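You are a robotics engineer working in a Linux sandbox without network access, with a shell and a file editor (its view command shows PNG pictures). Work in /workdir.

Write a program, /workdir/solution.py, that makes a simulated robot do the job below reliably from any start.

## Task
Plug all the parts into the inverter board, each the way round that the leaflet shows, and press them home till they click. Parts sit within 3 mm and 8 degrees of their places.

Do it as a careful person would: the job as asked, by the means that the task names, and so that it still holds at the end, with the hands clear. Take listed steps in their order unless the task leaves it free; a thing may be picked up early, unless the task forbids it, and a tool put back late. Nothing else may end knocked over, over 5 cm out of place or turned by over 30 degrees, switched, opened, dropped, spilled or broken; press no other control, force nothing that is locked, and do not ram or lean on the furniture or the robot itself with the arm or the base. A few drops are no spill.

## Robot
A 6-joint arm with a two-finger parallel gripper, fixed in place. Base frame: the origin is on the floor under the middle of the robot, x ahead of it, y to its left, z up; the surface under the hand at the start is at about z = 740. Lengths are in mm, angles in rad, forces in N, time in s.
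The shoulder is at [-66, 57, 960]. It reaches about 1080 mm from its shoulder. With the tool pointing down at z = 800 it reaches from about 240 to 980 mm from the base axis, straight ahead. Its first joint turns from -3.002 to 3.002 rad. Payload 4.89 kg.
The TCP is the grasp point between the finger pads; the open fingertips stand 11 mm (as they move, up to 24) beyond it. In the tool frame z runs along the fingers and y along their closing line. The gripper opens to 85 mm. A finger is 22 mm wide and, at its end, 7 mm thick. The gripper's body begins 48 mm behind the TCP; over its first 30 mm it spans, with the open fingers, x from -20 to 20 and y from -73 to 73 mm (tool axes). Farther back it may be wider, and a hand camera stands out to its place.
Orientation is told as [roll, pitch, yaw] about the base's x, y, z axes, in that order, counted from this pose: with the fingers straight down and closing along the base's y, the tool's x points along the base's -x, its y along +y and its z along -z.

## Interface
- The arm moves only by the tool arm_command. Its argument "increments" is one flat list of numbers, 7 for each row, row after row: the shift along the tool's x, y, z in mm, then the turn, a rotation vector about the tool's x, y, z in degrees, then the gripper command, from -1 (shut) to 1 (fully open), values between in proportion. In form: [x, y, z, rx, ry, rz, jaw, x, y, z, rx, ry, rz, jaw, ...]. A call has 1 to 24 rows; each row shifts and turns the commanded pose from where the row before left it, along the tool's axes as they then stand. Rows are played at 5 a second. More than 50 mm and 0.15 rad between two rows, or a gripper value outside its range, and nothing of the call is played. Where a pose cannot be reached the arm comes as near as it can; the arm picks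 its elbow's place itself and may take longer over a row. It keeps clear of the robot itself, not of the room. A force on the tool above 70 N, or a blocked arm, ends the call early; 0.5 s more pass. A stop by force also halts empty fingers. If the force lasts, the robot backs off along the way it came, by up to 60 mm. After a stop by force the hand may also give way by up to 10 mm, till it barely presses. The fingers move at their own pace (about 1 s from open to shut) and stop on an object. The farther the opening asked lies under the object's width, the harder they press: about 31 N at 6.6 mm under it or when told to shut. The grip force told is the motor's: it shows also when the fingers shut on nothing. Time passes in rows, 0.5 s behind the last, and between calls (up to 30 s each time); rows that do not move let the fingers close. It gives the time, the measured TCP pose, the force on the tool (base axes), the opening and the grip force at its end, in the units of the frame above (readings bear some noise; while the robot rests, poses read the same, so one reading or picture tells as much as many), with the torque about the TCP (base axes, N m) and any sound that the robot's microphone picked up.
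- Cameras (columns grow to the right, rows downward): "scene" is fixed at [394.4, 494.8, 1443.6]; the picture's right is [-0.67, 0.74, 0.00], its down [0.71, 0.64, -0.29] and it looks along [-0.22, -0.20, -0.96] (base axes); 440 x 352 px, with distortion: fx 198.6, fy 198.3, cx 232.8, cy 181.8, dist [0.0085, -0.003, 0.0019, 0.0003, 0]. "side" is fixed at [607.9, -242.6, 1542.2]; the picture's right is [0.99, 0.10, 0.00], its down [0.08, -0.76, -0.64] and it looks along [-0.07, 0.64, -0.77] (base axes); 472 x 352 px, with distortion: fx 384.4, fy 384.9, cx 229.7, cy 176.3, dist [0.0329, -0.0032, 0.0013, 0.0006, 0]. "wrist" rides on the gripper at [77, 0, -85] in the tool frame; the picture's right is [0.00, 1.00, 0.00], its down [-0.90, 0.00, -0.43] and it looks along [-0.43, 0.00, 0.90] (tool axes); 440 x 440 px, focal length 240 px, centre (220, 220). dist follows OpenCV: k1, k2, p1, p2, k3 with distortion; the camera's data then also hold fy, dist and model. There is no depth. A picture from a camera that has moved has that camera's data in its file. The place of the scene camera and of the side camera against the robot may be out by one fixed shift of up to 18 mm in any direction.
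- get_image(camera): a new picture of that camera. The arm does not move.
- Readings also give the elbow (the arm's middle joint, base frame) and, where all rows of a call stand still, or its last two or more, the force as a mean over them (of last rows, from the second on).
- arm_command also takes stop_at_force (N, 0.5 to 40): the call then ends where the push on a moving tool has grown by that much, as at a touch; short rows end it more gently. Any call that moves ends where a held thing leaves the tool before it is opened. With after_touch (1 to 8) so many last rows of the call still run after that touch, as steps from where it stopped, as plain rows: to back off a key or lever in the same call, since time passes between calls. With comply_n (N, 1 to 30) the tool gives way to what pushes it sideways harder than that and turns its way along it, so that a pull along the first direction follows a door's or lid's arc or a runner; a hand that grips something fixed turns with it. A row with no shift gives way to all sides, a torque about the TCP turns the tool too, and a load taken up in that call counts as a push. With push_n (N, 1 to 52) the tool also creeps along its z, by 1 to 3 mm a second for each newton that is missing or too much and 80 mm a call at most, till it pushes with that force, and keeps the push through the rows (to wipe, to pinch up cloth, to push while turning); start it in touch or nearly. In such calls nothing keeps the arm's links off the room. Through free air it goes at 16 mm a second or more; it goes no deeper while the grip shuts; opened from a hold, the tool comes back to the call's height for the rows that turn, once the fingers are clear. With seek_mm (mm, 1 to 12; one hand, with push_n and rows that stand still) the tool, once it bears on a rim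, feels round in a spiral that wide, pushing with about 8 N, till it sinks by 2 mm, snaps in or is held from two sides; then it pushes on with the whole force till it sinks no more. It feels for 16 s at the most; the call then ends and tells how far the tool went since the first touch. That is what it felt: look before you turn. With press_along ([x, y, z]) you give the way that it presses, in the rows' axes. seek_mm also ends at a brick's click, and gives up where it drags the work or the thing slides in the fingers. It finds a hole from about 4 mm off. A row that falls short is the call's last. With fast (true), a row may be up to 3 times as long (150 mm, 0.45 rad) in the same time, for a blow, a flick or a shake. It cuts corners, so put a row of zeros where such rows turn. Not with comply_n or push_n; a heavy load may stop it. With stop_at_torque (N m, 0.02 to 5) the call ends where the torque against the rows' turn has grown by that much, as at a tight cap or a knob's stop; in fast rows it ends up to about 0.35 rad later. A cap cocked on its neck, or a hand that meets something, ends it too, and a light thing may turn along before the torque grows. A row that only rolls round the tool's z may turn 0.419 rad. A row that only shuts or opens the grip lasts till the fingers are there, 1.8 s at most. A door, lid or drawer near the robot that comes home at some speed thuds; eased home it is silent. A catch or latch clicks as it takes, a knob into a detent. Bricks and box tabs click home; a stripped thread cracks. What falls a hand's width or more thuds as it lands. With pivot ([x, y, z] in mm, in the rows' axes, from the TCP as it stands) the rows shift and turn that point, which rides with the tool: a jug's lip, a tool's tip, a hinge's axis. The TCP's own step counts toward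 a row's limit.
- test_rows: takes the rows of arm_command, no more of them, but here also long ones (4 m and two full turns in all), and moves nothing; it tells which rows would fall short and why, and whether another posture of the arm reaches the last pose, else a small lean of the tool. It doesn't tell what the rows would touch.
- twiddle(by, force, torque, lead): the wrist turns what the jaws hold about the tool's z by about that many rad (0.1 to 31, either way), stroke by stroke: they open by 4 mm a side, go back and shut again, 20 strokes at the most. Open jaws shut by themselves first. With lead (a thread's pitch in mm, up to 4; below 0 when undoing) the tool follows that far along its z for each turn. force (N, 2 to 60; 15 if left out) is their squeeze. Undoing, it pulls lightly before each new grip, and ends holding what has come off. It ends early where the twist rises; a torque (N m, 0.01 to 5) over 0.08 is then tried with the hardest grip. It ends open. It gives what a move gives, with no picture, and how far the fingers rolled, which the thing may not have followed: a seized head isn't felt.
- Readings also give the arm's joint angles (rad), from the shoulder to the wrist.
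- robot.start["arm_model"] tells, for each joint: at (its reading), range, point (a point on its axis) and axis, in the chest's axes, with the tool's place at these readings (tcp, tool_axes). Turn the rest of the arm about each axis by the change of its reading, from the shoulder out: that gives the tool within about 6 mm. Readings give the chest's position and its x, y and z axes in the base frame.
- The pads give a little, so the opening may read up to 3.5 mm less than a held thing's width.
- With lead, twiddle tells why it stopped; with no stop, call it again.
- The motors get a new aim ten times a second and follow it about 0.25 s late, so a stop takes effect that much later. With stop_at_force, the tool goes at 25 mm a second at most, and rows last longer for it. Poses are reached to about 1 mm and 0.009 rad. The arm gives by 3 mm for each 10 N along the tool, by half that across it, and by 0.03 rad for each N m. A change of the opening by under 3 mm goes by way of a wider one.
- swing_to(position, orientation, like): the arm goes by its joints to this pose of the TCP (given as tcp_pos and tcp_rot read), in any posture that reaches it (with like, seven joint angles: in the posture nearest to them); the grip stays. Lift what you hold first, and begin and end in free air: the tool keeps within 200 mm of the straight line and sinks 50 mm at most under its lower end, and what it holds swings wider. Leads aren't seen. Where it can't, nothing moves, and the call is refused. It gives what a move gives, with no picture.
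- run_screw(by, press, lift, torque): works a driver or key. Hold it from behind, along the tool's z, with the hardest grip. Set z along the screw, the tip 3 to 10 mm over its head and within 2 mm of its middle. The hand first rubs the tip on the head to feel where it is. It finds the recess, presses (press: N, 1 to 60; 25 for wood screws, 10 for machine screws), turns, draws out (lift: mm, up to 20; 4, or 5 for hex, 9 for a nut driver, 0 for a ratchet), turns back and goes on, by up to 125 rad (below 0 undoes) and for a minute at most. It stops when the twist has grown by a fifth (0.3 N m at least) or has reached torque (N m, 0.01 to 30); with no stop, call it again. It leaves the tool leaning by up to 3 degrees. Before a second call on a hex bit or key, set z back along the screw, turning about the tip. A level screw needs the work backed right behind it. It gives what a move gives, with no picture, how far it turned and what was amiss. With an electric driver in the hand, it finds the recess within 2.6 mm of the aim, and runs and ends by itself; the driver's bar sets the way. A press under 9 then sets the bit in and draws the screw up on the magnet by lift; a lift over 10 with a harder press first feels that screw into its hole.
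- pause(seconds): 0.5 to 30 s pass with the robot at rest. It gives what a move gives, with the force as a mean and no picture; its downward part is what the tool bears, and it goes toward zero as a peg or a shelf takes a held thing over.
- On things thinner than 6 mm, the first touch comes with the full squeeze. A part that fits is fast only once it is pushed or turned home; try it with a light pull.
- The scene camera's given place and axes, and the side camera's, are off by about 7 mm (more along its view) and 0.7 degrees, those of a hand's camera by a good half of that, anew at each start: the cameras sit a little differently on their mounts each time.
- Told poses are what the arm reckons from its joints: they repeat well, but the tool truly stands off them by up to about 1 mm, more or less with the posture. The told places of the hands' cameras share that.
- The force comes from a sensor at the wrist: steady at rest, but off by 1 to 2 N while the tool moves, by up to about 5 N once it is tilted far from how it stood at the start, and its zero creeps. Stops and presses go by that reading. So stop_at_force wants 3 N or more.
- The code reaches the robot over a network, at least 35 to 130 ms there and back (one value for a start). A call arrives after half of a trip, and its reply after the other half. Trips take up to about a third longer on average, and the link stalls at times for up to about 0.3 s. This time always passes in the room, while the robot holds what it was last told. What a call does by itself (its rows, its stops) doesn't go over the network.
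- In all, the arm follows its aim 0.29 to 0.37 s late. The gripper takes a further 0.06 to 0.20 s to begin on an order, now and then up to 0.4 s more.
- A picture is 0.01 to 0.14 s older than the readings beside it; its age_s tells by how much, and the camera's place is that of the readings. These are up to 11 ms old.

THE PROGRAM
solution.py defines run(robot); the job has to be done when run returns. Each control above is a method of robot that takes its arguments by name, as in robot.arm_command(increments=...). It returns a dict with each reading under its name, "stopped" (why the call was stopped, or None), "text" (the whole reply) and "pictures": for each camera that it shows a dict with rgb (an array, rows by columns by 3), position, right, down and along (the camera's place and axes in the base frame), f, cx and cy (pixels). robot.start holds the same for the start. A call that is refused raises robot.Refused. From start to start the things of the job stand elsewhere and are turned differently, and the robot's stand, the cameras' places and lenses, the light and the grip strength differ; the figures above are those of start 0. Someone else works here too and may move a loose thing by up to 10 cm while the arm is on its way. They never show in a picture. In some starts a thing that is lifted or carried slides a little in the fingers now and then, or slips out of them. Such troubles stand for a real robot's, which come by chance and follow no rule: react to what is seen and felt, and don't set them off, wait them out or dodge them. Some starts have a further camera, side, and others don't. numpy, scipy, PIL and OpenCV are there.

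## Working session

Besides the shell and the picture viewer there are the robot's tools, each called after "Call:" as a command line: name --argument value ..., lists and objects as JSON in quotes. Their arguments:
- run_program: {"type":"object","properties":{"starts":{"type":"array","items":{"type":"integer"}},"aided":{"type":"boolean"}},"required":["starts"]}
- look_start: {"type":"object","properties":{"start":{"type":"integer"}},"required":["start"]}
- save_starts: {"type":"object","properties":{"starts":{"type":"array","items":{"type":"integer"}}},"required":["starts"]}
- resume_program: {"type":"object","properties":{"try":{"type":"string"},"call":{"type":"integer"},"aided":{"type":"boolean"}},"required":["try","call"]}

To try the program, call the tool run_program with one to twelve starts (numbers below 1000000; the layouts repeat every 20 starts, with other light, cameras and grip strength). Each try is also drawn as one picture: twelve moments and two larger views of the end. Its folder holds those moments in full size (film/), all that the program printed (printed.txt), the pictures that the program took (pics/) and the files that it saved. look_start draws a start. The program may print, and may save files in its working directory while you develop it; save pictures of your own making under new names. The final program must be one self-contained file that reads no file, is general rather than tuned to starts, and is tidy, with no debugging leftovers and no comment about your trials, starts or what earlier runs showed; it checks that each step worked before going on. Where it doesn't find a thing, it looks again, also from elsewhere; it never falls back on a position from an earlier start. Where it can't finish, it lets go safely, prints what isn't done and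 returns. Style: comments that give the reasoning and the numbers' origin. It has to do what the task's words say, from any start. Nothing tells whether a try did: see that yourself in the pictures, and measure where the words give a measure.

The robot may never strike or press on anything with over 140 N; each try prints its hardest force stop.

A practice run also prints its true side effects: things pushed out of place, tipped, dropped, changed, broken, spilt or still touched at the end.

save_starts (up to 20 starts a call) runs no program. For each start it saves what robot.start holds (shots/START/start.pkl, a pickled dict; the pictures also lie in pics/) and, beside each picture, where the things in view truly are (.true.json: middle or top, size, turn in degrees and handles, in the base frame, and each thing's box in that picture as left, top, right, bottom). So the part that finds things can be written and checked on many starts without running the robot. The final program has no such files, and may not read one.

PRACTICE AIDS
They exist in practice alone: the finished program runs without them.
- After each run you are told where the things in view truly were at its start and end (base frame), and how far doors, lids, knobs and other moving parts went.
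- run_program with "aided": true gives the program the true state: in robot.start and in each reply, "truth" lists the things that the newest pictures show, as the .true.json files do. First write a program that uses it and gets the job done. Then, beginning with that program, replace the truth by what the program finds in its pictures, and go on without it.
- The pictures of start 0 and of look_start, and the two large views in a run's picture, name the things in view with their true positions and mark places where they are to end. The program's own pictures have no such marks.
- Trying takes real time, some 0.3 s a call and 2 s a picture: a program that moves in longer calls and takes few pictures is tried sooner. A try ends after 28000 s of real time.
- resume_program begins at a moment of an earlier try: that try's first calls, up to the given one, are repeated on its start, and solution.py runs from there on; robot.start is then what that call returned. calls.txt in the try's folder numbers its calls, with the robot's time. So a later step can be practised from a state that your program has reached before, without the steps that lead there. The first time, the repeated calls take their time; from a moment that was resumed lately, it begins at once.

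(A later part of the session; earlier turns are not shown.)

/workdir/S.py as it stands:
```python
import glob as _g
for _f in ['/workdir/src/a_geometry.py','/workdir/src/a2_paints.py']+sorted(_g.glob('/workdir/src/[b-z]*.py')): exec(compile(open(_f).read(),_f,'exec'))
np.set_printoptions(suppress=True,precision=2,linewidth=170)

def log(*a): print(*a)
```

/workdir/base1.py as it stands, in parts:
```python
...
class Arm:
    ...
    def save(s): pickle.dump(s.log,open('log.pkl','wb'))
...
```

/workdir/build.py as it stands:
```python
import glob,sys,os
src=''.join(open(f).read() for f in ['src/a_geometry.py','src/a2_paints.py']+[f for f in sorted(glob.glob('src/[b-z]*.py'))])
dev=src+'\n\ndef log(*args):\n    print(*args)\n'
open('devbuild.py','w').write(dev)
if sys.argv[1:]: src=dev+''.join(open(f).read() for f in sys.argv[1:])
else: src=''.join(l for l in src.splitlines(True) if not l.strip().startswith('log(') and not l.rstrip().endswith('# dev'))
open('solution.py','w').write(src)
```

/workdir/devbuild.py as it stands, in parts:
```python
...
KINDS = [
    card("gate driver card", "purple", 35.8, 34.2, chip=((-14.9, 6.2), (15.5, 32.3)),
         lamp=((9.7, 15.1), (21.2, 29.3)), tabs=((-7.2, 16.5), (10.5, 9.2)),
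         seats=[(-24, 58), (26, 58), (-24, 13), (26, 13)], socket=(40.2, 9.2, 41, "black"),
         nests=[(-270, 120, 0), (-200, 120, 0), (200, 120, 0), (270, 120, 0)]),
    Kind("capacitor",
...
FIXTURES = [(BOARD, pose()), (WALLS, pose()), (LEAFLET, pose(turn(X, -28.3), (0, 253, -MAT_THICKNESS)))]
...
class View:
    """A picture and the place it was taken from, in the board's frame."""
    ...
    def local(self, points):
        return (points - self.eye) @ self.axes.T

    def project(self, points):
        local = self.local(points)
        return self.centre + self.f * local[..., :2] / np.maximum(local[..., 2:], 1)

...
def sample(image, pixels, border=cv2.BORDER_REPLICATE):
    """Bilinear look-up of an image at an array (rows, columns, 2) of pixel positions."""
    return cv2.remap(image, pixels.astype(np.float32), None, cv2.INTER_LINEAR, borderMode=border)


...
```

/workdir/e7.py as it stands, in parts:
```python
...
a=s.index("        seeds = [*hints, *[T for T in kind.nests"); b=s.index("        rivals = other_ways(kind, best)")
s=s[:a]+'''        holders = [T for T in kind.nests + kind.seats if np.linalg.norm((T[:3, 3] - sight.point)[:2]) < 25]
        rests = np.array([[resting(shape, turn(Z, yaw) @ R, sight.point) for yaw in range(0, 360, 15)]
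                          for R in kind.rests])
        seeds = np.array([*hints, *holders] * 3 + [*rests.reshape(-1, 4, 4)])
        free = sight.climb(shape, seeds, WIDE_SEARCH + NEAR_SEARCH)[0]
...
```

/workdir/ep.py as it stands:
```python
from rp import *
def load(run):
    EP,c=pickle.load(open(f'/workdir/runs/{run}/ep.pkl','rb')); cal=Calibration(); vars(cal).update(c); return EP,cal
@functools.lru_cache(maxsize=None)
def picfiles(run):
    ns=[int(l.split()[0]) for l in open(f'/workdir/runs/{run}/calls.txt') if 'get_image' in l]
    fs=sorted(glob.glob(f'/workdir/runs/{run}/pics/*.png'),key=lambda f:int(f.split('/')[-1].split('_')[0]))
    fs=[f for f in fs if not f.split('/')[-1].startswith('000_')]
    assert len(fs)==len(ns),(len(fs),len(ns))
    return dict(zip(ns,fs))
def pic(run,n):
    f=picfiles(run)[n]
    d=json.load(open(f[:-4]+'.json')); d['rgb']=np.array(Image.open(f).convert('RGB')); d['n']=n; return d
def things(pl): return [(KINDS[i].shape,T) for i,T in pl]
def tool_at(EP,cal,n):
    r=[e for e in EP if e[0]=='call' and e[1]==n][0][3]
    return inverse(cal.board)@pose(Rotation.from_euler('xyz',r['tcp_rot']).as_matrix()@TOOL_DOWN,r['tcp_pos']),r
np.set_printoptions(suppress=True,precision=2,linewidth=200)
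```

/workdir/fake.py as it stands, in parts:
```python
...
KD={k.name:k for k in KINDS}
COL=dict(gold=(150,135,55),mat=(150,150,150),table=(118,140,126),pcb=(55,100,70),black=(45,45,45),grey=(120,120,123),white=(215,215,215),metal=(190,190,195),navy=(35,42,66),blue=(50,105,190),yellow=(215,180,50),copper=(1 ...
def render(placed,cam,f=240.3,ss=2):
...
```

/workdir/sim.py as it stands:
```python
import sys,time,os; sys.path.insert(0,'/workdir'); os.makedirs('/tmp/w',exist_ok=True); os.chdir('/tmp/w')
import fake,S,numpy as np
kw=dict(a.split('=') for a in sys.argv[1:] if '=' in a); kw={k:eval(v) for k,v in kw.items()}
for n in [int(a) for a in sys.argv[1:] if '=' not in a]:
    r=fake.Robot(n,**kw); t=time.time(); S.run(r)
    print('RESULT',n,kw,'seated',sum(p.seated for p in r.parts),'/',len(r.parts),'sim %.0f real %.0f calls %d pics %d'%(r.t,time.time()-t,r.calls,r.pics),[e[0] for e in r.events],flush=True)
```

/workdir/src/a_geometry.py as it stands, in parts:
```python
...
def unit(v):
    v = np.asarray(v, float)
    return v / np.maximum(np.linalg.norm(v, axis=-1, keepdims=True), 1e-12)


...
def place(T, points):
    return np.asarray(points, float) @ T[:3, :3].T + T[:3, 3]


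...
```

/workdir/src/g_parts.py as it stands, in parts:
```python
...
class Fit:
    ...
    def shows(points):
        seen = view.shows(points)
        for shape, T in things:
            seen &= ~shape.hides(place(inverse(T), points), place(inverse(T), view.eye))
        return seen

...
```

```bash
cd /workdir && sed -i 's/^COL=dict(/COL=dict(print=(70,70,70),/; s/^COL={/COL={"print":(70,70,70),/' fake.py && grep -n "^COL" fake.py | cut -c1-120; export OMP_NUM_THREADS=1; (python3 sim.py 7 0 slip=0.15 > /tmp/s1.txt 2>&1 & python3 sim.py 4 12 mover=0.1 slide=0.2 > /tmp/s2.txt 2>&1; wait); grep -h "RESULT\|looking again\|Error\|clearing" /tmp/s1.txt /tmp/s2.txt | cut -c1-200
```

```text
8:COL=dict(print=(70,70,70),gold=(150,135,55),mat=(150,150,150),table=(118,140,126),pcb=(55,100,70),black=(45,45,45),gre
Still running in the background as job /tmp/bash_jobs.1000/80885605d1f6 (pid 7818).
```

```bash
cd /workdir && grep -h "RESULT\|looking again\|Error\|clearing" /tmp/s1.txt /tmp/s2.txt | cut -c1-200 | uniq -c | head -40; tail -3 /tmp/s1.txt /tmp/s2.txt | cut -c1-200; ps aux | grep sim.py | head -3
```

```text
      5 gate driver card: the arm was stopped (the held thing left the tool); looking again.
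      2 capacitor: the arm was stopped (the held thing left the tool); looking again.
      1 ring choke: the arm was stopped (the held thing left the tool); looking again.
      1 ring choke: the ring choke could not be lined up; looking again.
      1 While clearing up: the arm was stopped (the held thing left the tool).
      1 ring choke: the ring choke could not be lined up; looking again.
      1 While clearing up: the arm was stopped (the held thing left the tool).
      6 ring choke: the arm was stopped (the held thing left the tool); looking again.
      4 control card: the arm was stopped (the held thing left the tool); looking again.
      2 fuse: the arm was stopped (the held thing left the tool); looking again.
      5 green terminal block: the arm was stopped (the held thing left the tool); looking again.
      3 orange terminal block: the arm was stopped (the held thing left the tool); looking again.
      1 RESULT 7 {'slip': 0.15} seated 15 / 15 sim 1999 real 408 calls 1037 pics 388 ['slip', 'slip', 'slip', 'slip', 'slip', 'slip', 'slip', 'slip', 'slip', 'slip', 'slip', 'slip', 'slip', 'slip', 'slip', 's
      3 gate driver card: the arm was stopped (the held thing left the tool); looking again.
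     13 capacitor: the arm was stopped (the held thing left the tool); looking again.
      4 current sensor: the arm was stopped (the held thing left the tool); looking again.
      9 ring choke: the arm was stopped (the held thing left the tool); looking again.
      1 gate driver card: the green terminal block beside it is not where it was; looking again.
      1 gate driver card: the fuse beside it is not where it was; looking again.
      2 gate driver card: the gate driver card could not be lined up; looking again.
      1 gate driver card: the green terminal block beside it is not where it was; looking again.
      4 gate driver card: the gate driver card is not where it was; looking again.
      1 gate driver card: the capacitor beside it is not where it was; looking again.
      2 gate driver card: the gate driver card is not where it was; looking again.
      1 gate driver card: the gate driver card would not go in; looking again.
      1 capacitor: the capacitor is not where it was; looking again.
      1 capacitor: the capacitor has moved; looking again.
      1 capacitor: the capacitor is not where it was; looking again.
      1 capacitor: the capacitor beside it is not where it was; looking again.
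      1 capacitor: the capacitor is not where it was; looking again.
      1 capacitor: the orange terminal block beside it is not where it was; looking again.
      1 capacitor: the capacitor has moved; looking again.
      1 capacitor: the orange terminal block beside it is not where it was; looking again.
     12 capacitor: the capacitor is not where it was; looking again.
      1 current sensor: the current sensor is not where it was; looking again.
      1 current sensor: the current sensor has moved; looking again.
agent     7952  0.0  0.0   4320  2652 ?        S    18:51   0:00 grep sim.pytail: option used in invalid context -- 3
```

```bash
cd /workdir && pkill -f sim.py; python3 build.py rec.py
```

```text
(no output)
```

Call:
run_program --starts '[20,22,24,25,27,29,30,32,33,34]' --aided true

```text
start 20: the program ran to its end; ended at 1246 s after 613 calls; force stops 0; side effects: none; picture: runs/020_start20/film.png
truly, at the start (base frame, mm): gate driver card middle [555.0, 555.0, 771.0], turned -45.0 degrees; gate driver card middle [505.0, 605.0, 771.0], turned -45.0 degrees; gate driver card middle [838.0, 272.0, 771.0], turned -45.0 degrees; gate driver card middle [887.0, 223.0, 771.0], turned -45.0 degrees; round capacitor middle [255.0, 595.0, 763.0], turned 130.0 degrees; round capacitor middle [428.0, 436.0, 771.0], turned -130.0 degrees; round capacitor middle [614.0, 551.0, 771.0], turned -11.0 degrees; ring choke middle [927.0, 294.0, 757.0], turned 3.0 degrees; current sensor middle [744.0, 103.0, 755.0], turned -104.0 degrees; control card middle [749.0, 170.0, 774.0], turned -45.0 degrees; black relay middle [710.0, 140.0, 765.0], turned 51.0 degrees; yellow fuse middle [515.0, 269.0, 752.0], turned 102.0 degrees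; yellow fuse middle [358.0, 659.0, 744.0], turned 101.0 degrees; orange terminal block middle [341.0, 454.0, 763.0], turned -135.0 degrees; green terminal block middle [786.0, 378.0, 763.0], turned -135.0 degrees; inverter main board middle [615.0, 332.0, 770.0], turned -45.0 degrees
truly, at the end (base frame, mm): gate driver card middle [672.0, 352.0, 802.0], turned -45.0 degrees; gate driver card middle [640.0, 320.0, 802.0], turned -45.0 degrees; gate driver card middle [605.0, 355.0, 802.0], turned -45.0 degrees; gate driver card middle [636.0, 387.0, 802.0], turned -45.0 degrees; round capacitor middle [557.0, 407.0, 803.0], turned -45.0 degrees; round capacitor middle [590.0, 440.0, 803.0], turned -45.0 degrees; round capacitor middle [523.0, 374.0, 803.0], turned -45.0 degrees; ring choke middle [721.0, 304.0, 805.0], turned 135.0 degrees; current sensor middle [688.0, 271.0, 798.0], turned -45.0 degrees; control card middle [595.0, 307.0, 805.0], turned -45.0 degrees; black relay middle [661.0, 236.0, 798.0], turned -45.0 degrees; yellow fuse middle [536.0, 316.0, 797.0], turned 135.0 degrees; yellow fuse middle [568.0, 284.0, 797.0], turned 135.0 degrees; orange terminal block middle [485.0, 361.0, 795.0], turned -45.0 degrees; green terminal block middle [604.0, 243.0, 796.0], turned -45.0 degrees; inverter kit board middle [658.0, 375.0, 750.0], turned -45.0 degrees
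2 troubles; All parts are plugged in.

start 22: the program ran to its end; ended at 926 s after 477 calls; force stops 0; side effects: none; picture: runs/020_start22/film.png
truly, at the start (base frame, mm): gate driver card middle [519.0, 590.0, 771.0], turned -45.0 degrees; gate driver card middle [470.0, 640.0, 771.0], turned -45.0 degrees; gate driver card middle [802.0, 308.0, 771.0], turned -45.0 degrees; gate driver card middle [852.0, 258.0, 771.0], turned -45.0 degrees; round capacitor middle [612.0, 633.0, 771.0], turned 120.0 degrees; round capacitor middle [301.0, 495.0, 771.0], turned 53.0 degrees; round capacitor middle [367.0, 470.0, 771.0], turned 79.0 degrees; ring choke middle [669.0, 153.0, 757.0], turned 61.0 degrees; current sensor middle [888.0, 123.0, 755.0], turned 157.0 degrees; control card middle [714.0, 205.0, 774.0], turned -45.0 degrees; black relay middle [783.0, 463.0, 765.0], turned -15.0 degrees; yellow fuse middle [519.0, 645.0, 752.0], turned -43.0 degrees; yellow fuse middle [196.0, 530.0, 744.0], turned 167.0 degrees; orange terminal block middle [396.0, 437.0, 763.0], turned 40.0 degrees; green terminal block middle [816.0, 400.0, 763.0], turned 13.0 degrees
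truly, at the end (base frame, mm): gate driver card middle [636.0, 387.0, 802.0], turned -45.0 degrees; gate driver card middle [605.0, 355.0, 802.0], turned -45.0 degrees; gate driver card middle [569.0, 391.0, 802.0], turned -45.0 degrees; gate driver card middle [601.0, 422.0, 802.0], turned -45.0 degrees; round capacitor middle [555.0, 475.0, 803.0], turned -45.0 degrees; round capacitor middle [521.0, 442.0, 803.0], turned -45.0 degrees; round capacitor middle [488.0, 409.0, 803.0], turned -45.0 degrees; ring choke middle [686.0, 339.0, 805.0], turned 135.0 degrees; current sensor middle [653.0, 306.0, 799.0], turned -45.0 degrees; control card middle [560.0, 342.0, 805.0], turned -45.0 degrees; black relay middle [626.0, 271.0, 798.0], turned -45.0 degrees; yellow fuse middle [500.0, 351.0, 797.0], turned 135.0 degrees; yellow fuse middle [532.0, 319.0, 797.0], turned 135.0 degrees; orange terminal block middle [449.0, 396.0, 796.0], turned -45.0 degrees; green terminal block middle [568.0, 279.0, 796.0], turned -45.0 degrees; inverter main board middle [580.0, 368.0, 770.0], turned -45.0 degrees
0 troubles; All parts are plugged in.

start 24: the program ran to its end; ended at 1124 s after 551 calls; force stops 0; side effects: none; picture: runs/020_start24/film.png
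truly, at the start (base frame, mm): gate driver card middle [685.0, 0.0, 771.0], turned -90.0 degrees; gate driver card middle [685.0, 70.0, 771.0], turned -90.0 degrees; gate driver card middle [685.0, -400.0, 771.0], turned -90.0 degrees; gate driver card middle [685.0, -470.0, 771.0], turned -90.0 degrees; round capacitor middle [771.0, -195.0, 771.0], turned -75.0 degrees; round capacitor middle [404.0, 177.0, 763.0], turned 99.0 degrees; round capacitor middle [422.0, 30.0, 755.0], turned -88.0 degrees; ring choke middle [550.0, -556.0, 757.0], turned -117.0 degrees; current sensor middle [469.0, -495.0, 755.0], turned 158.0 degrees; control card middle [550.0, -410.0, 774.0], turned -90.0 degrees; black relay middle [743.0, -272.0, 765.0], turned 36.0 degrees; yellow fuse middle [491.0, -19.0, 752.0], turned -126.0 degrees; yellow fuse middle [777.0, 49.0, 752.0], turned 55.0 degrees; orange terminal block middle [726.0, 93.0, 763.0], turned 84.0 degrees; green terminal block middle [624.0, -359.0, 763.0], turned -1.0 degrees
truly, at the end (base frame, mm): gate driver card middle [624.0, -226.0, 802.0], turned -90.0 degrees; gate driver card middle [579.0, -226.0, 802.0], turned -90.0 degrees; gate driver card middle [579.0, -176.0, 802.0], turned -90.0 degrees; gate driver card middle [624.0, -177.0, 802.0], turned -90.0 degrees; round capacitor middle [628.0, -106.0, 803.0], turned -90.0 degrees; round capacitor middle [534.0, -106.0, 803.0], turned -90.0 degrees; round capacitor middle [581.0, -106.0, 803.0], turned -90.0 degrees; ring choke middle [625.0, -295.0, 805.0], turned -90.0 degrees; current sensor middle [578.0, -295.0, 798.0], turned -90.0 degrees; control card middle [538.0, -204.0, 805.0], turned -90.0 degrees; black relay middle [534.0, -300.0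, 799.0], turned -90.0 degrees; yellow fuse middle [502.0, -200.0, 797.0], turned 90.0 degrees; yellow fuse middle [502.0, -155.0, 798.0], turned 90.0 degrees; orange terminal block middle [498.0, -88.0, 795.0], turned -90.0 degrees; green terminal block middle [499.0, -255.0, 796.0], turned -90.0 degrees; inverter main board middle [570.0, -200.0, 770.0], turned -90.0 degrees
2 troubles; All parts are plugged in.

start 25: the program ran to its end; ended at 1166 s after 609 calls; force stops 0; side effects: none; picture: runs/020_start25/film.png
truly, at the start (base frame, mm): gate driver card middle [100.0, 685.0, 771.0], turned 0.0 degrees; gate driver card middle [30.0, 685.0, 771.0], turned 0.0 degrees; gate driver card middle [500.0, 685.0, 771.0], turned 0.0 degrees; gate driver card middle [570.0, 685.0, 771.0], turned 0.0 degrees; round capacitor middle [188.0, 768.0, 771.0], turned -52.0 degrees; round capacitor middle [106.0, 460.0, 771.0], turned 107.0 degrees; round capacitor middle [35.0, 726.0, 771.0], turned -80.0 degrees; ring choke middle [721.0, 679.0, 749.0], turned -137.0 degrees; current sensor middle [594.0, 475.0, 755.0], turned 5.0 degrees; control card middle [510.0, 550.0, 774.0], turned 0.0 degrees; black relay middle [438.0, 763.0, 765.0], turned -145.0 degrees; yellow fuse middle [25.0, 512.0, 752.0], turned -16.0 degrees; yellow fuse middle [60.0, 528.0, 752.0], turned 101.0 degrees; orange terminal block middle [-3.0, 425.0, 750.0], turned 135.0 degrees; green terminal block middle [552.0, 772.0, 763.0], turned -54.0 degrees
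truly, at the end (base frame, mm): gate driver card middle [326.0, 624.0, 802.0], turned 0.0 degrees; gate driver card middle [326.0, 579.0, 802.0], turned 0.0 degrees; gate driver card middle [276.0, 579.0, 802.0], turned 0.0 degrees; gate driver card middle [277.0, 624.0, 802.0], turned 0.0 degrees; round capacitor middle [207.0, 534.0, 804.0], turned 0.0 degrees; round capacitor middle [206.0, 581.0, 804.0], turned 0.0 degrees; round capacitor middle [205.0, 628.0, 804.0], turned 0.0 degrees; ring choke middle [395.0, 625.0, 805.0], turned 0.0 degrees; current sensor middle [395.0, 578.0, 799.0], turned 0.0 degrees; control card middle [304.0, 538.0, 805.0], turned 0.0 degrees; black relay middle [401.0, 534.0, 799.0], turned 0.0 degrees; yellow fuse middle [300.0, 502.0, 797.0], turned 180.0 degrees; yellow fuse middle [255.0, 502.0, 797.0], turned 180.0 degrees; orange terminal block middle [189.0, 498.0, 796.0], turned 0.0 degrees; green terminal block middle [355.0, 500.0, 795.0], turned 0.0 degrees; inverter main board middle [300.0, 570.0, 770.0], turned 0.0 degrees
5 troubles; All parts are plugged in.

start 27: the program ran to its end; ended at 1353 s after 709 calls; force stops 0; side effects: none; picture: runs/020_start27/film.png
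truly, at the start (base frame, mm): gate driver card middle [50.0, 685.0, 771.0], turned 0.0 degrees; gate driver card middle [-20.0, 685.0, 771.0], turned 0.0 degrees; gate driver card middle [450.0, 685.0, 771.0], turned 0.0 degrees; gate driver card middle [520.0, 685.0, 771.0], turned 0.0 degrees; round capacitor middle [66.0, 763.0, 771.0], turned 149.0 degrees; round capacitor middle [-54.0, 775.0, 771.0], turned 52.0 degrees; round capacitor middle [127.0, 428.0, 755.0], turned -2.0 degrees; ring choke middle [543.0, 518.0, 757.0], turned 156.0 degrees; current sensor middle [533.0, 774.0, 755.0], turned 135.0 degrees; control card middle [460.0, 550.0, 774.0], turned 0.0 degrees; black relay middle [372.0, 421.0, 754.0], turned -71.0 degrees; yellow fuse middle [-96.0, 460.0, 752.0], turned -91.0 degrees; yellow fuse middle [198.0, 746.0, 752.0], turned 130.0 degrees; orange terminal block middle [177.0, 707.0, 763.0], turned 54.0 degrees; green terminal block middle [387.0, 678.0, 763.0], turned 176.0 degrees; inverter main board middle [250.0, 570.0, 770.0], turned 0.0 degrees
truly, at the end (base frame, mm): gate driver card middle [276.0, 623.0, 802.0], turned 0.0 degrees; gate driver card middle [276.0, 578.0, 802.0], turned 0.0 degrees; gate driver card middle [226.0, 578.0, 802.0], turned 0.0 degrees; gate driver card middle [226.0, 623.0, 802.0], turned 0.0 degrees; round capacitor middle [157.0, 533.0, 804.0], turned 0.0 degrees; round capacitor middle [156.0, 627.0, 803.0], turned 0.0 degrees; round capacitor middle [156.0, 580.0, 803.0], turned 0.0 degrees; ring choke middle [345.0, 625.0, 805.0], turned 0.0 degrees; current sensor middle [345.0, 578.0, 798.0], turned 0.0 degrees; control card middle [254.0, 537.0, 805.0], turned 0.0 degrees; black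 relay middle [350.0, 534.0, 798.0], turned 0.0 degrees; yellow fuse middle [250.0, 502.0, 797.0], turned -180.0 degrees; yellow fuse middle [205.0, 502.0, 797.0], turned 0.0 degrees; orange terminal block middle [138.0, 497.0, 796.0], turned 0.0 degrees; green terminal block middle [305.0, 499.0, 796.0], turned 0.0 degrees; inverter main board middle [250.0, 570.0, 770.0], turned 0.0 degrees
2 troubles; All parts are plugged in.

start 29: the program ran to its end; ended at 1447 s after 670 calls; force stops 0; side effects: none; picture: runs/020_start29/film.png
truly, at the start (base frame, mm): gate driver card middle [685.0, 50.0, 771.0], turned -90.0 degrees; gate driver card middle [685.0, 120.0, 771.0], turned -90.0 degrees; gate driver card middle [685.0, -350.0, 771.0], turned -90.0 degrees; gate driver card middle [685.0, -420.0, 771.0], turned -90.0 degrees; round capacitor middle [705.0, -17.0, 771.0], turned 58.0 degrees; round capacitor middle [741.0, -120.0, 771.0], turned -178.0 degrees; round capacitor middle [664.0, 261.0, 763.0], turned -10.0 degrees; ring choke middle [783.0, -232.0, 757.0], turned 9.0 degrees; current sensor middle [506.0, -452.0, 755.0], turned 54.0 degrees; control card middle [550.0, -360.0, 774.0], turned -90.0 degrees; black relay middle [549.0, -532.0, 765.0], turned -16.0 degrees; yellow fuse middle [477.0, 242.0, 751.0], turned 134.0 degrees; yellow fuse middle [506.0, 151.0, 752.0], turned -96.0 degrees; orange terminal block middle [543.0, 254.0, 755.0], turned -42.0 degrees; green terminal block middle [499.0, -526.0, 763.0], turned 38.0 degrees; inverter main board middle [570.0, -150.0, 770.0], turned -90.0 degrees
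truly, at the end (base frame, mm): gate driver card middle [624.0, -176.0, 802.0], turned -90.0 degrees; gate driver card middle [579.0, -177.0, 802.0], turned -90.0 degrees; gate driver card middle [579.0, -126.0, 802.0], turned -90.0 degrees; gate driver card middle [624.0, -126.0, 802.0], turned -90.0 degrees; round capacitor middle [534.0, -56.0, 804.0], turned -90.0 degrees; round capacitor middle [628.0, -56.0, 803.0], turned -90.0 degrees; round capacitor middle [581.0, -57.0, 803.0], turned -90.0 degrees; ring choke middle [625.0, -245.0, 805.0], turned 90.0 degrees; current sensor middle [578.0, -245.0, 798.0], turned -90.0 degrees; control card middle [538.0, -155.0, 805.0], turned -90.0 degrees; black relay middle [534.0, -251.0, 798.0], turned -90.0 degrees; yellow fuse middle [502.0, -150.0, 797.0], turned 90.0 degrees; yellow fuse middle [502.0, -106.0, 798.0], turned 90.0 degrees; orange terminal block middle [498.0, -38.0, 796.0], turned -90.0 degrees; green terminal block middle [499.0, -205.0, 796.0], turned -90.0 degrees; inverter main board middle [570.0, -150.0, 770.0], turned -90.0 degrees
2 troubles; All parts are plugged in.

start 30: the program ran to its end; ended at 1222 s after 633 calls; force stops 0; side effects: none; picture: runs/020_start30/film.png
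truly, at the start (base frame, mm): gate driver card middle [520.0, 520.0, 771.0], turned -45.0 degrees; gate driver card middle [470.0, 569.0, 771.0], turned -45.0 degrees; gate driver card middle [802.0, 237.0, 771.0], turned -45.0 degrees; gate driver card middle [852.0, 187.0, 771.0], turned -45.0 degrees; round capacitor middle [383.0, 390.0, 771.0], turned -103.0 degrees; round capacitor middle [624.0, 525.0, 771.0], turned 91.0 degrees; round capacitor middle [555.0, 549.0, 771.0], turned 125.0 degrees; ring choke middle [898.0, 273.0, 757.0], turned 16.0 degrees; current sensor middle [716.0, 17.0, 755.0], turned 176.0 degrees; control card middle [714.0, 134.0, 774.0], turned -45.0 degrees; black relay middle [780.0, -95.0, 757.0], turned -22.0 degrees; yellow fuse middle [296.0, 582.0, 748.0], turned -78.0 degrees; yellow fuse middle [493.0, 490.0, 755.0], turned 167.0 degrees; orange terminal block middle [248.0, 499.0, 763.0], turned 32.0 degrees; green terminal block middle [714.0, 181.0, 756.0], turned -58.0 degrees
truly, at the end (base frame, mm): gate driver card middle [636.0, 316.0, 802.0], turned -45.0 degrees; gate driver card middle [605.0, 285.0, 802.0], turned -45.0 degrees; gate driver card middle [601.0, 352.0, 802.0], turned -45.0 degrees; gate driver card middle [569.0, 320.0, 802.0], turned -45.0 degrees; round capacitor middle [555.0, 404.0, 803.0], turned -45.0 degrees; round capacitor middle [488.0, 338.0, 803.0], turned -45.0 degrees; round capacitor middle [522.0, 371.0, 803.0], turned -45.0 degrees; ring choke middle [686.0, 269.0, 805.0], turned -45.0 degrees; current sensor middle [653.0, 235.0, 798.0], turned -45.0 degrees; control card middle [560.0, 271.0, 805.0], turned -45.0 degrees; black relay middle [625.0, 201.0, 799.0],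 turned -45.0 degrees; yellow fuse middle [500.0, 281.0, 797.0], turned 135.0 degrees; yellow fuse middle [532.0, 249.0, 797.0], turned 135.0 degrees; orange terminal block middle [450.0, 325.0, 796.0], turned -45.0 degrees; green terminal block middle [569.0, 208.0, 795.0], turned -45.0 degrees; inverter main board middle [580.0, 297.0, 770.0], turned -45.0 degrees
4 troubles; All parts are plugged in.

start 32: the program ran to its end; ended at 1192 s after 601 calls; force stops 0; side effects: none; picture: runs/020_start32/film.png
truly, at the start (base frame, mm): gate driver card middle [555.0, 626.0, 771.0], turned -45.0 degrees; gate driver card middle [505.0, 675.0, 771.0], turned -45.0 degrees; gate driver card middle [838.0, 343.0, 771.0], turned -45.0 degrees; gate driver card middle [887.0, 293.0, 771.0], turned -45.0 degrees; round capacitor middle [394.0, 472.0, 771.0], turned 132.0 degrees; round capacitor middle [729.0, 475.0, 771.0], turned -39.0 degrees; round capacitor middle [392.0, 776.0, 755.0], turned 49.0 degrees; ring choke middle [943.0, 149.0, 753.0], turned 62.0 degrees; current sensor middle [824.0, 393.0, 755.0], turned -109.0 degrees; control card middle [749.0, 240.0, 774.0], turned -45.0 degrees; black relay middle [463.0, 343.0, 754.0], turned 41.0 degrees; yellow fuse middle [586.0, 665.0, 752.0], turned -138.0 degrees; yellow fuse middle [559.0, 690.0, 752.0], turned -144.0 degrees; orange terminal block middle [390.0, 537.0, 763.0], turned 42.0 degrees; green terminal block middle [697.0, 211.0, 763.0], turned 140.0 degrees; inverter main board middle [615.0, 403.0, 770.0], turned -45.0 degrees
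truly, at the end (base frame, mm): gate driver card middle [672.0, 422.0, 802.0], turned -45.0 degrees; gate driver card middle [640.0, 391.0, 802.0], turned -45.0 degrees; gate driver card middle [605.0, 426.0, 802.0], turned -45.0 degrees; gate driver card middle [636.0, 458.0, 802.0], turned -45.0 degrees; round capacitor middle [590.0, 511.0, 803.0], turned -45.0 degrees; round capacitor middle [556.0, 478.0, 804.0], turned -45.0 degrees; round capacitor middle [523.0, 444.0, 803.0], turned -45.0 degrees; ring choke middle [721.0, 375.0, 805.0], turned 135.0 degrees; current sensor middle [688.0, 341.0, 798.0], turned -45.0 degrees; control card middle [595.0, 378.0, 805.0], turned -45.0 degrees; black relay middle [661.0, 307.0, 798.0], turned -45.0 degrees; yellow fuse middle [535.0, 387.0, 797.0], turned 135.0 degrees; yellow fuse middle [567.0, 355.0, 797.0], turned 135.0 degrees; orange terminal block middle [485.0, 431.0, 796.0], turned -45.0 degrees; green terminal block middle [604.0, 314.0, 796.0], turned -45.0 degrees; inverter main board middle [615.0, 403.0, 770.0], turned -45.0 degrees
1 troubles; All parts are plugged in.

start 33: the program ran to its end; ended at 1057 s after 519 calls; force stops 0; side effects: none; picture: runs/020_start33/film.png
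truly, at the start (base frame, mm): gate driver card middle [520.0, 520.0, 771.0], turned -45.0 degrees; gate driver card middle [470.0, 569.0, 771.0], turned -45.0 degrees; gate driver card middle [802.0, 237.0, 771.0], turned -45.0 degrees; gate driver card middle [852.0, 187.0, 771.0], turned -45.0 degrees; round capacitor middle [649.0, 453.0, 771.0], turned 31.0 degrees; round capacitor middle [726.0, 436.0, 771.0], turned -77.0 degrees; round capacitor middle [288.0, 436.0, 771.0], turned -146.0 degrees; ring choke middle [857.0, 324.0, 757.0], turned 155.0 degrees; current sensor middle [696.0, 93.0, 755.0], turned 171.0 degrees; control card middle [714.0, 134.0, 774.0], turned -45.0 degrees; black relay middle [661.0, 518.0, 765.0], turned -61.0 degrees; yellow fuse middle [590.0, 482.0, 752.0], turned 178.0 degrees; yellow fuse middle [266.0, 598.0, 744.0], turned 105.0 degrees; orange terminal block middle [406.0, 416.0, 763.0], turned -105.0 degrees; green terminal block middle [759.0, 302.0, 763.0], turned 164.0 degrees; inverter main board middle [580.0, 297.0, 770.0], turned -45.0 degrees
truly, at the end (base frame, mm): gate driver card middle [637.0, 316.0, 802.0], turned -45.0 degrees; gate driver card middle [604.0, 285.0, 802.0], turned -45.0 degrees; gate driver card middle [569.0, 320.0, 802.0], turned -45.0 degrees; gate driver card middle [601.0, 352.0, 802.0], turned -45.0 degrees; round capacitor middle [488.0, 338.0, 804.0], turned -45.0 degrees; round capacitor middle [521.0, 372.0, 803.0], turned -45.0 degrees; round capacitor middle [555.0, 404.0, 804.0], turned -45.0 degrees; ring choke middle [686.0, 269.0, 805.0], turned -45.0 degrees; current sensor middle [653.0, 235.0, 798.0], turned -45.0 degrees; control card middle [560.0, 271.0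, 805.0], turned -45.0 degrees; black relay middle [626.0, 201.0, 798.0], turned -45.0 degrees; yellow fuse middle [532.0, 249.0, 797.0], turned 135.0 degrees; yellow fuse middle [500.0, 281.0, 797.0], turned 135.0 degrees; orange terminal block middle [450.0, 326.0, 796.0], turned -45.0 degrees; green terminal block middle [569.0, 208.0, 796.0], turned -45.0 degrees; inverter main board middle [580.0, 297.0, 770.0], turned -45.0 degrees
0 troubles; All parts are plugged in.

start 34: the program ran to its end; ended at 1037 s after 534 calls; force stops 0; side effects: none; picture: runs/020_start34/film.png
truly, at the start (base frame, mm): gate driver card middle [685.0, 0.0, 771.0], turned -90.0 degrees; gate driver card middle [685.0, 70.0, 771.0], turned -90.0 degrees; gate driver card middle [685.0, -400.0, 771.0], turned -90.0 degrees; gate driver card middle [685.0, -470.0, 771.0], turned -90.0 degrees; round capacitor middle [679.0, 247.0, 763.0], turned 9.0 degrees; round capacitor middle [507.0, 124.0, 771.0], turned -75.0 degrees; round capacitor middle [727.0, 2.0, 771.0], turned -103.0 degrees; ring choke middle [472.0, -542.0, 757.0], turned -8.0 degrees; current sensor middle [604.0, -627.0, 747.0], turned 115.0 degrees; control card middle [550.0, -410.0, 774.0], turned -90.0 degrees; black relay middle [492.0, -363.0, 765.0], turned -178.0 degrees; yellow fuse middle [700.0, -58.0, 752.0], turned -115.0 degrees; yellow fuse middle [510.0, 208.0, 747.0], turned 54.0 degrees; orange terminal block middle [465.0, 41.0, 763.0], turned -17.0 degrees; green terminal block middle [484.0, -440.0, 763.0], turned 92.0 degrees; inverter main board middle [570.0, -200.0, 770.0], turned -90.0 degrees
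truly, at the end (base frame, mm): gate driver card middle [624.0, -226.0, 802.0], turned -90.0 degrees; gate driver card middle [579.0, -226.0, 802.0], turned -90.0 degrees; gate driver card middle [578.0, -176.0, 802.0], turned -90.0 degrees; gate driver card middle [623.0, -176.0, 802.0], turned -90.0 degrees; round capacitor middle [628.0, -106.0, 804.0], turned -90.0 degrees; round capacitor middle [581.0, -106.0, 804.0], turned -90.0 degrees; round capacitor middle [534.0, -106.0, 804.0], turned -90.0 degrees; ring choke middle [625.0, -295.0, 805.0], turned 90.0 degrees; current sensor middle [578.0, -295.0, 798.0], turned -90.0 degrees; control card middle [537.0, -204.0, 805.0], turned -90.0 degrees; black relay middle [534.0, -300.0, 798.0], turned -90.0 degrees; yellow fuse middle [502.0, -200.0, 797.0], turned 90.0 degrees; yellow fuse middle [502.0, -155.0, 797.0], turned 90.0 degrees; orange terminal block middle [498.0, -88.0, 795.0], turned -90.0 degrees; green terminal block middle [499.0, -255.0, 796.0], turned -90.0 degrees; inverter main board middle [570.0, -200.0, 770.0], turned -90.0 degrees
2 troubles; All parts are plugged in.
```

```bash
cd /workdir; ls runs/020_start20 | tr '\n' ' '; echo; for r in runs/020_*; do echo "== $r"; grep -n "looking again\|clearing\|HEARD\|nudge \|pressed\|gone\|not in\|Giving" $r/log.txt | cut -c1-150; done
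```

```text
calls.txt ep.pkl film film.png log.txt pics printed.txt solution.py 
== runs/020_start20
291:      HEARD thud
292:green terminal block: the arm was stopped (stopped in row 13: the held thing left the tool; the commanded pose is now the measured one); looking a
338:orange terminal block: the arm was stopped (stopped in row 20: the held thing left the tool; the commanded pose is now the measured one); looking 
372:  pressed False [0.60 0.47 1.60]
388:  pressed False [0.20 0.67 1.02]
== runs/020_start22
== runs/020_start24
95:capacitor: the capacitor has moved; looking again.
134:capacitor: the capacitor is not where it was; looking again.
== runs/020_start25
145:current sensor: the current sensor has moved; looking again.
150:current sensor: the current sensor is not where it was; looking again.
244:fuse: the fingers met something on the way down; looking again.
272:fuse: the fingers met something on the way down; looking again.
282:fuse: the fingers met something on the way down; looking again.
== runs/020_start27
124:  not in [0.05 0.31 1.01 -0.75 0.97 -0.19]
136:  not in [1.07 1.29 -1.24 0.62 -0.28 -0.91]
141:capacitor: the capacitor is not where it was; looking again.
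168:  not in [3.5 0.33 3.4 -3.6 -3.6 1.34]
179:  not in [8.0 4.7 4.0 -1.54 -2.44 -1.53]
194:capacitor: the capacitor could not be lined up; looking again.
205:  not in [-0.07 -0.90 4.8 0.70 0.56 1.20]
333:  not in [2.19 0.13 2.17 -0.10 -4.8 0.22]
418:  not in [0.78 -5.5 -0.60 2.00 -0.41 0.09]
== runs/020_start29
38:  not in [-0.00 -0.08 1.66 0.53 -1.03 -0.43]
45:  pressed True [0.38 2.59 0.23]
107:capacitor: the arm was stopped (stopped in row 16: the held thing left the tool; the commanded pose is now the measured one); looking again.
148:  not in [-1.45 0.72 4.2 -0.29 0.28 2.01]
159:  not in [3.1 -0.02 2.62 -1.68 2.24 -0.95]
170:  not in [3.6 -2.40 4.0 0.75 3.2 3.3]
173:capacitor: the capacitor would not go in; looking again.
184:  not in [-0.73 0.25 5.5 -0.26 0.11 2.73]
195:  not in [-1.82 -0.82 5.6 -0.68 0.01 3.2]
209:  not in [0.05 0.68 5.3 0.57 -0.51 -2.49]
== runs/020_start30
136:capacitor: the arm was stopped (stopped in row 9: the held thing left the tool; the commanded pose is now the measured one); looking again.
190:      HEARD thud
191:ring choke: the arm was stopped (stopped in row 10: the held thing left the tool; the commanded pose is now the measured one); looking again.
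267:fuse: the fuse is not in the hand as it was; looking again.
270:While clearing up: the arm was stopped (stopped in row 15: the held thing left the tool; the commanded pose is now the measured one).
352:      HEARD thud
353:orange terminal block: the arm was stopped (stopped in row 16: the held thing left the tool; the commanded pose is now the measured one); looking 
== runs/020_start32
108:capacitor: the capacitor is not where it was; looking again.
361:  pressed False [0.40 0.31 1.60]
362:  pressed False [-2.56 1.16 0.48]
378:  pressed False [0.21 0.68 0.92]
== runs/020_start33
== runs/020_start34
131:capacitor: the arm was stopped (stopped in row 13: the held thing left the tool; the commanded pose is now the measured one); looking again.
142:capacitor: the arm was stopped (stopped in row 18: the held thing left the tool; the commanded pose is now the measured one); looking again.
329:  pressed False [0.01 1.02 0.80]
```

```bash
cd /workdir && cat > leaf.py <<'EOF'
from ep import *
L=FIXTURES[2][1]; tiles=[]
u,v=np.meshgrid(np.arange(-212,212,0.65),np.arange(330,-5,-0.65)); P=place(L,np.dstack([u,0*u,v]))
for run in sys.argv[1:]:
    EP,cal=load(run); acc=np.zeros((*u.shape,3),np.float32); best=np.zeros(u.shape)
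    for n in list(picfiles(run))[::2]:
        V=View(pic(run,n),85,cal); loc=V.local(P); px=V.project(P)
        ok=(loc[...,2]>50)&(px>3).all(-1)&(px<436).all(-1)
        if ok.mean()<0.1: continue
        ok&=sample(V.hand.astype(np.float32),px)<0.01
        w=ok*np.maximum(unit(V.eye-P)@(-L[:3,1]),0)/np.maximum(loc[...,2],1)
        m=w>best; acc[m]=sample(V.rgb,px)[m]*cal.gain; best[m]=w[m]
    tiles.append(np.clip(acc,0,255).astype(np.uint8))
Image.fromarray(np.vstack([np.hstack(tiles[:2]),np.hstack(tiles[2:4])])).save('v/a.png')
EOF
OMP_NUM_THREADS=1 python3 leaf.py 020_start22 020_start25 020_start33 020_start29
```

```text
(no output)
```

View /workdir/v/a.png

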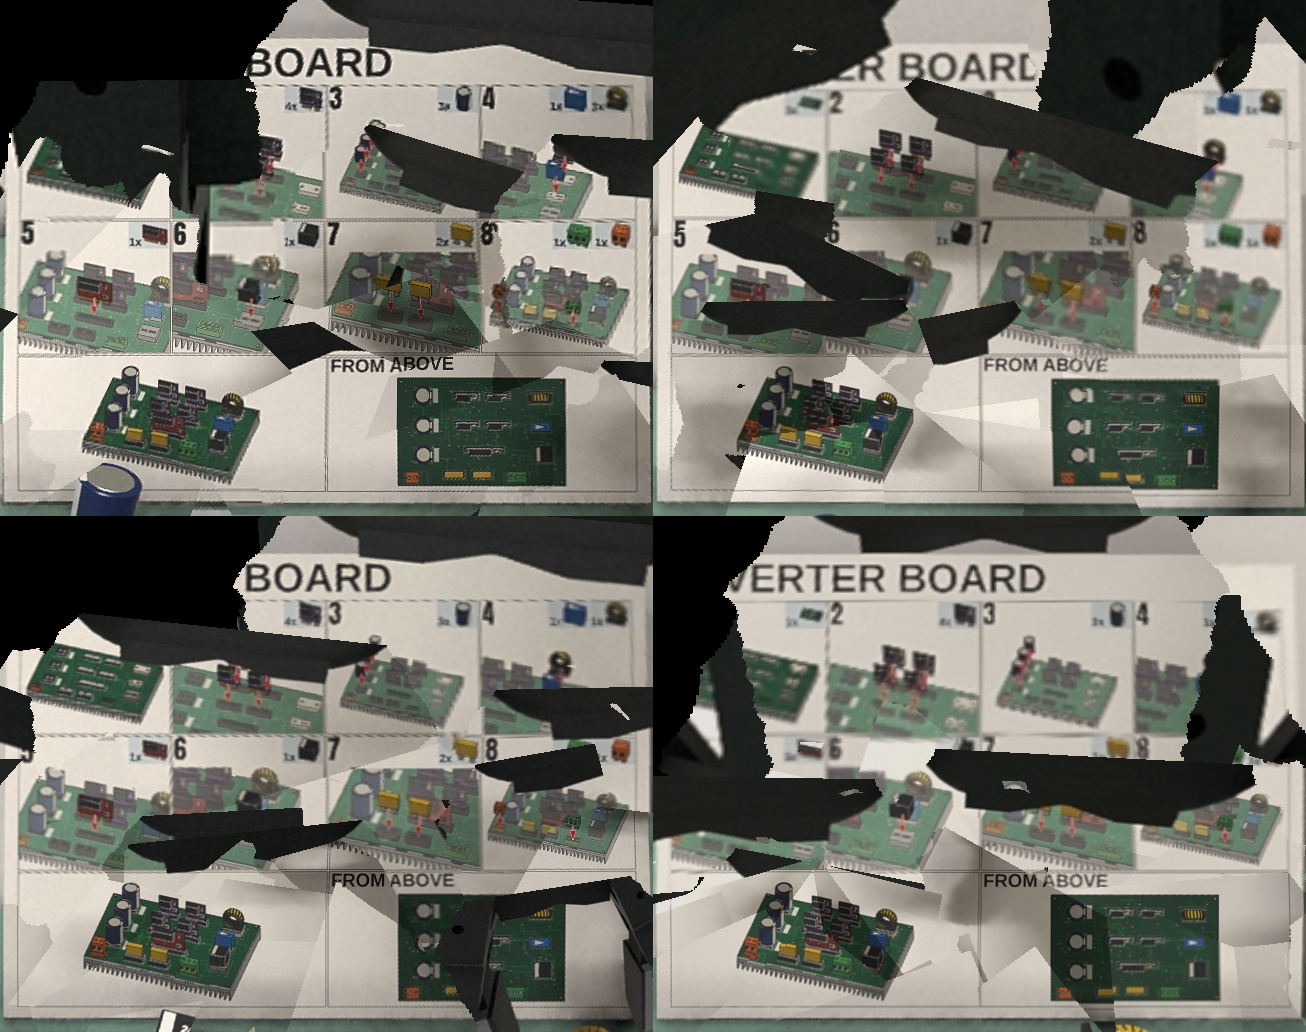

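```bash
cd /workdir && cat > t.py <<'EOF'
from ep import *
tiles=[]
for run in ('020_start27','020_start22','020_start33'):
    EP,cal=load(run); k=[k for k in KINDS if k.name=='fuse'][0]
    last=[e for e in EP if e[0]=='held' and KINDS[e[2]] is k][-1][1]
    for side in (-1,1):
      for seat in k.seats:
        c=[]
        u,v=np.meshgrid(np.arange(-22,22,0.2)*-side,np.arange(30,-6,-0.2)); P=place(seat,np.dstack([u,0*u+side*3.3,v]))
        for n in picfiles(run):
            if n<=last+4: continue
            V=View(pic(run,n),85,cal); m=place(seat,(0,side*3.3,10))
            if not V.shows(m[None])[0]: continue
            c.append((unit(V.eye-m)[1]*side/np.linalg.norm(V.eye-m),n))
        n=max(c)[1]; V=View(pic(run,n),85,cal); tiles.append(np.clip(sample(V.rgb,V.project(P))*cal.gain,0,255).astype(np.uint8))
Image.fromarray(np.vstack([np.hstack(tiles[i:i+4]) for i in range(0,12,4)])).save('v/a.png')
EOF
OMP_NUM_THREADS=1 python3 t.py; ls v | head -50 | tr '\n' ' '
```

```text
a.png b.png c.png cal.png d.png nests.png scene.png side.png 
```

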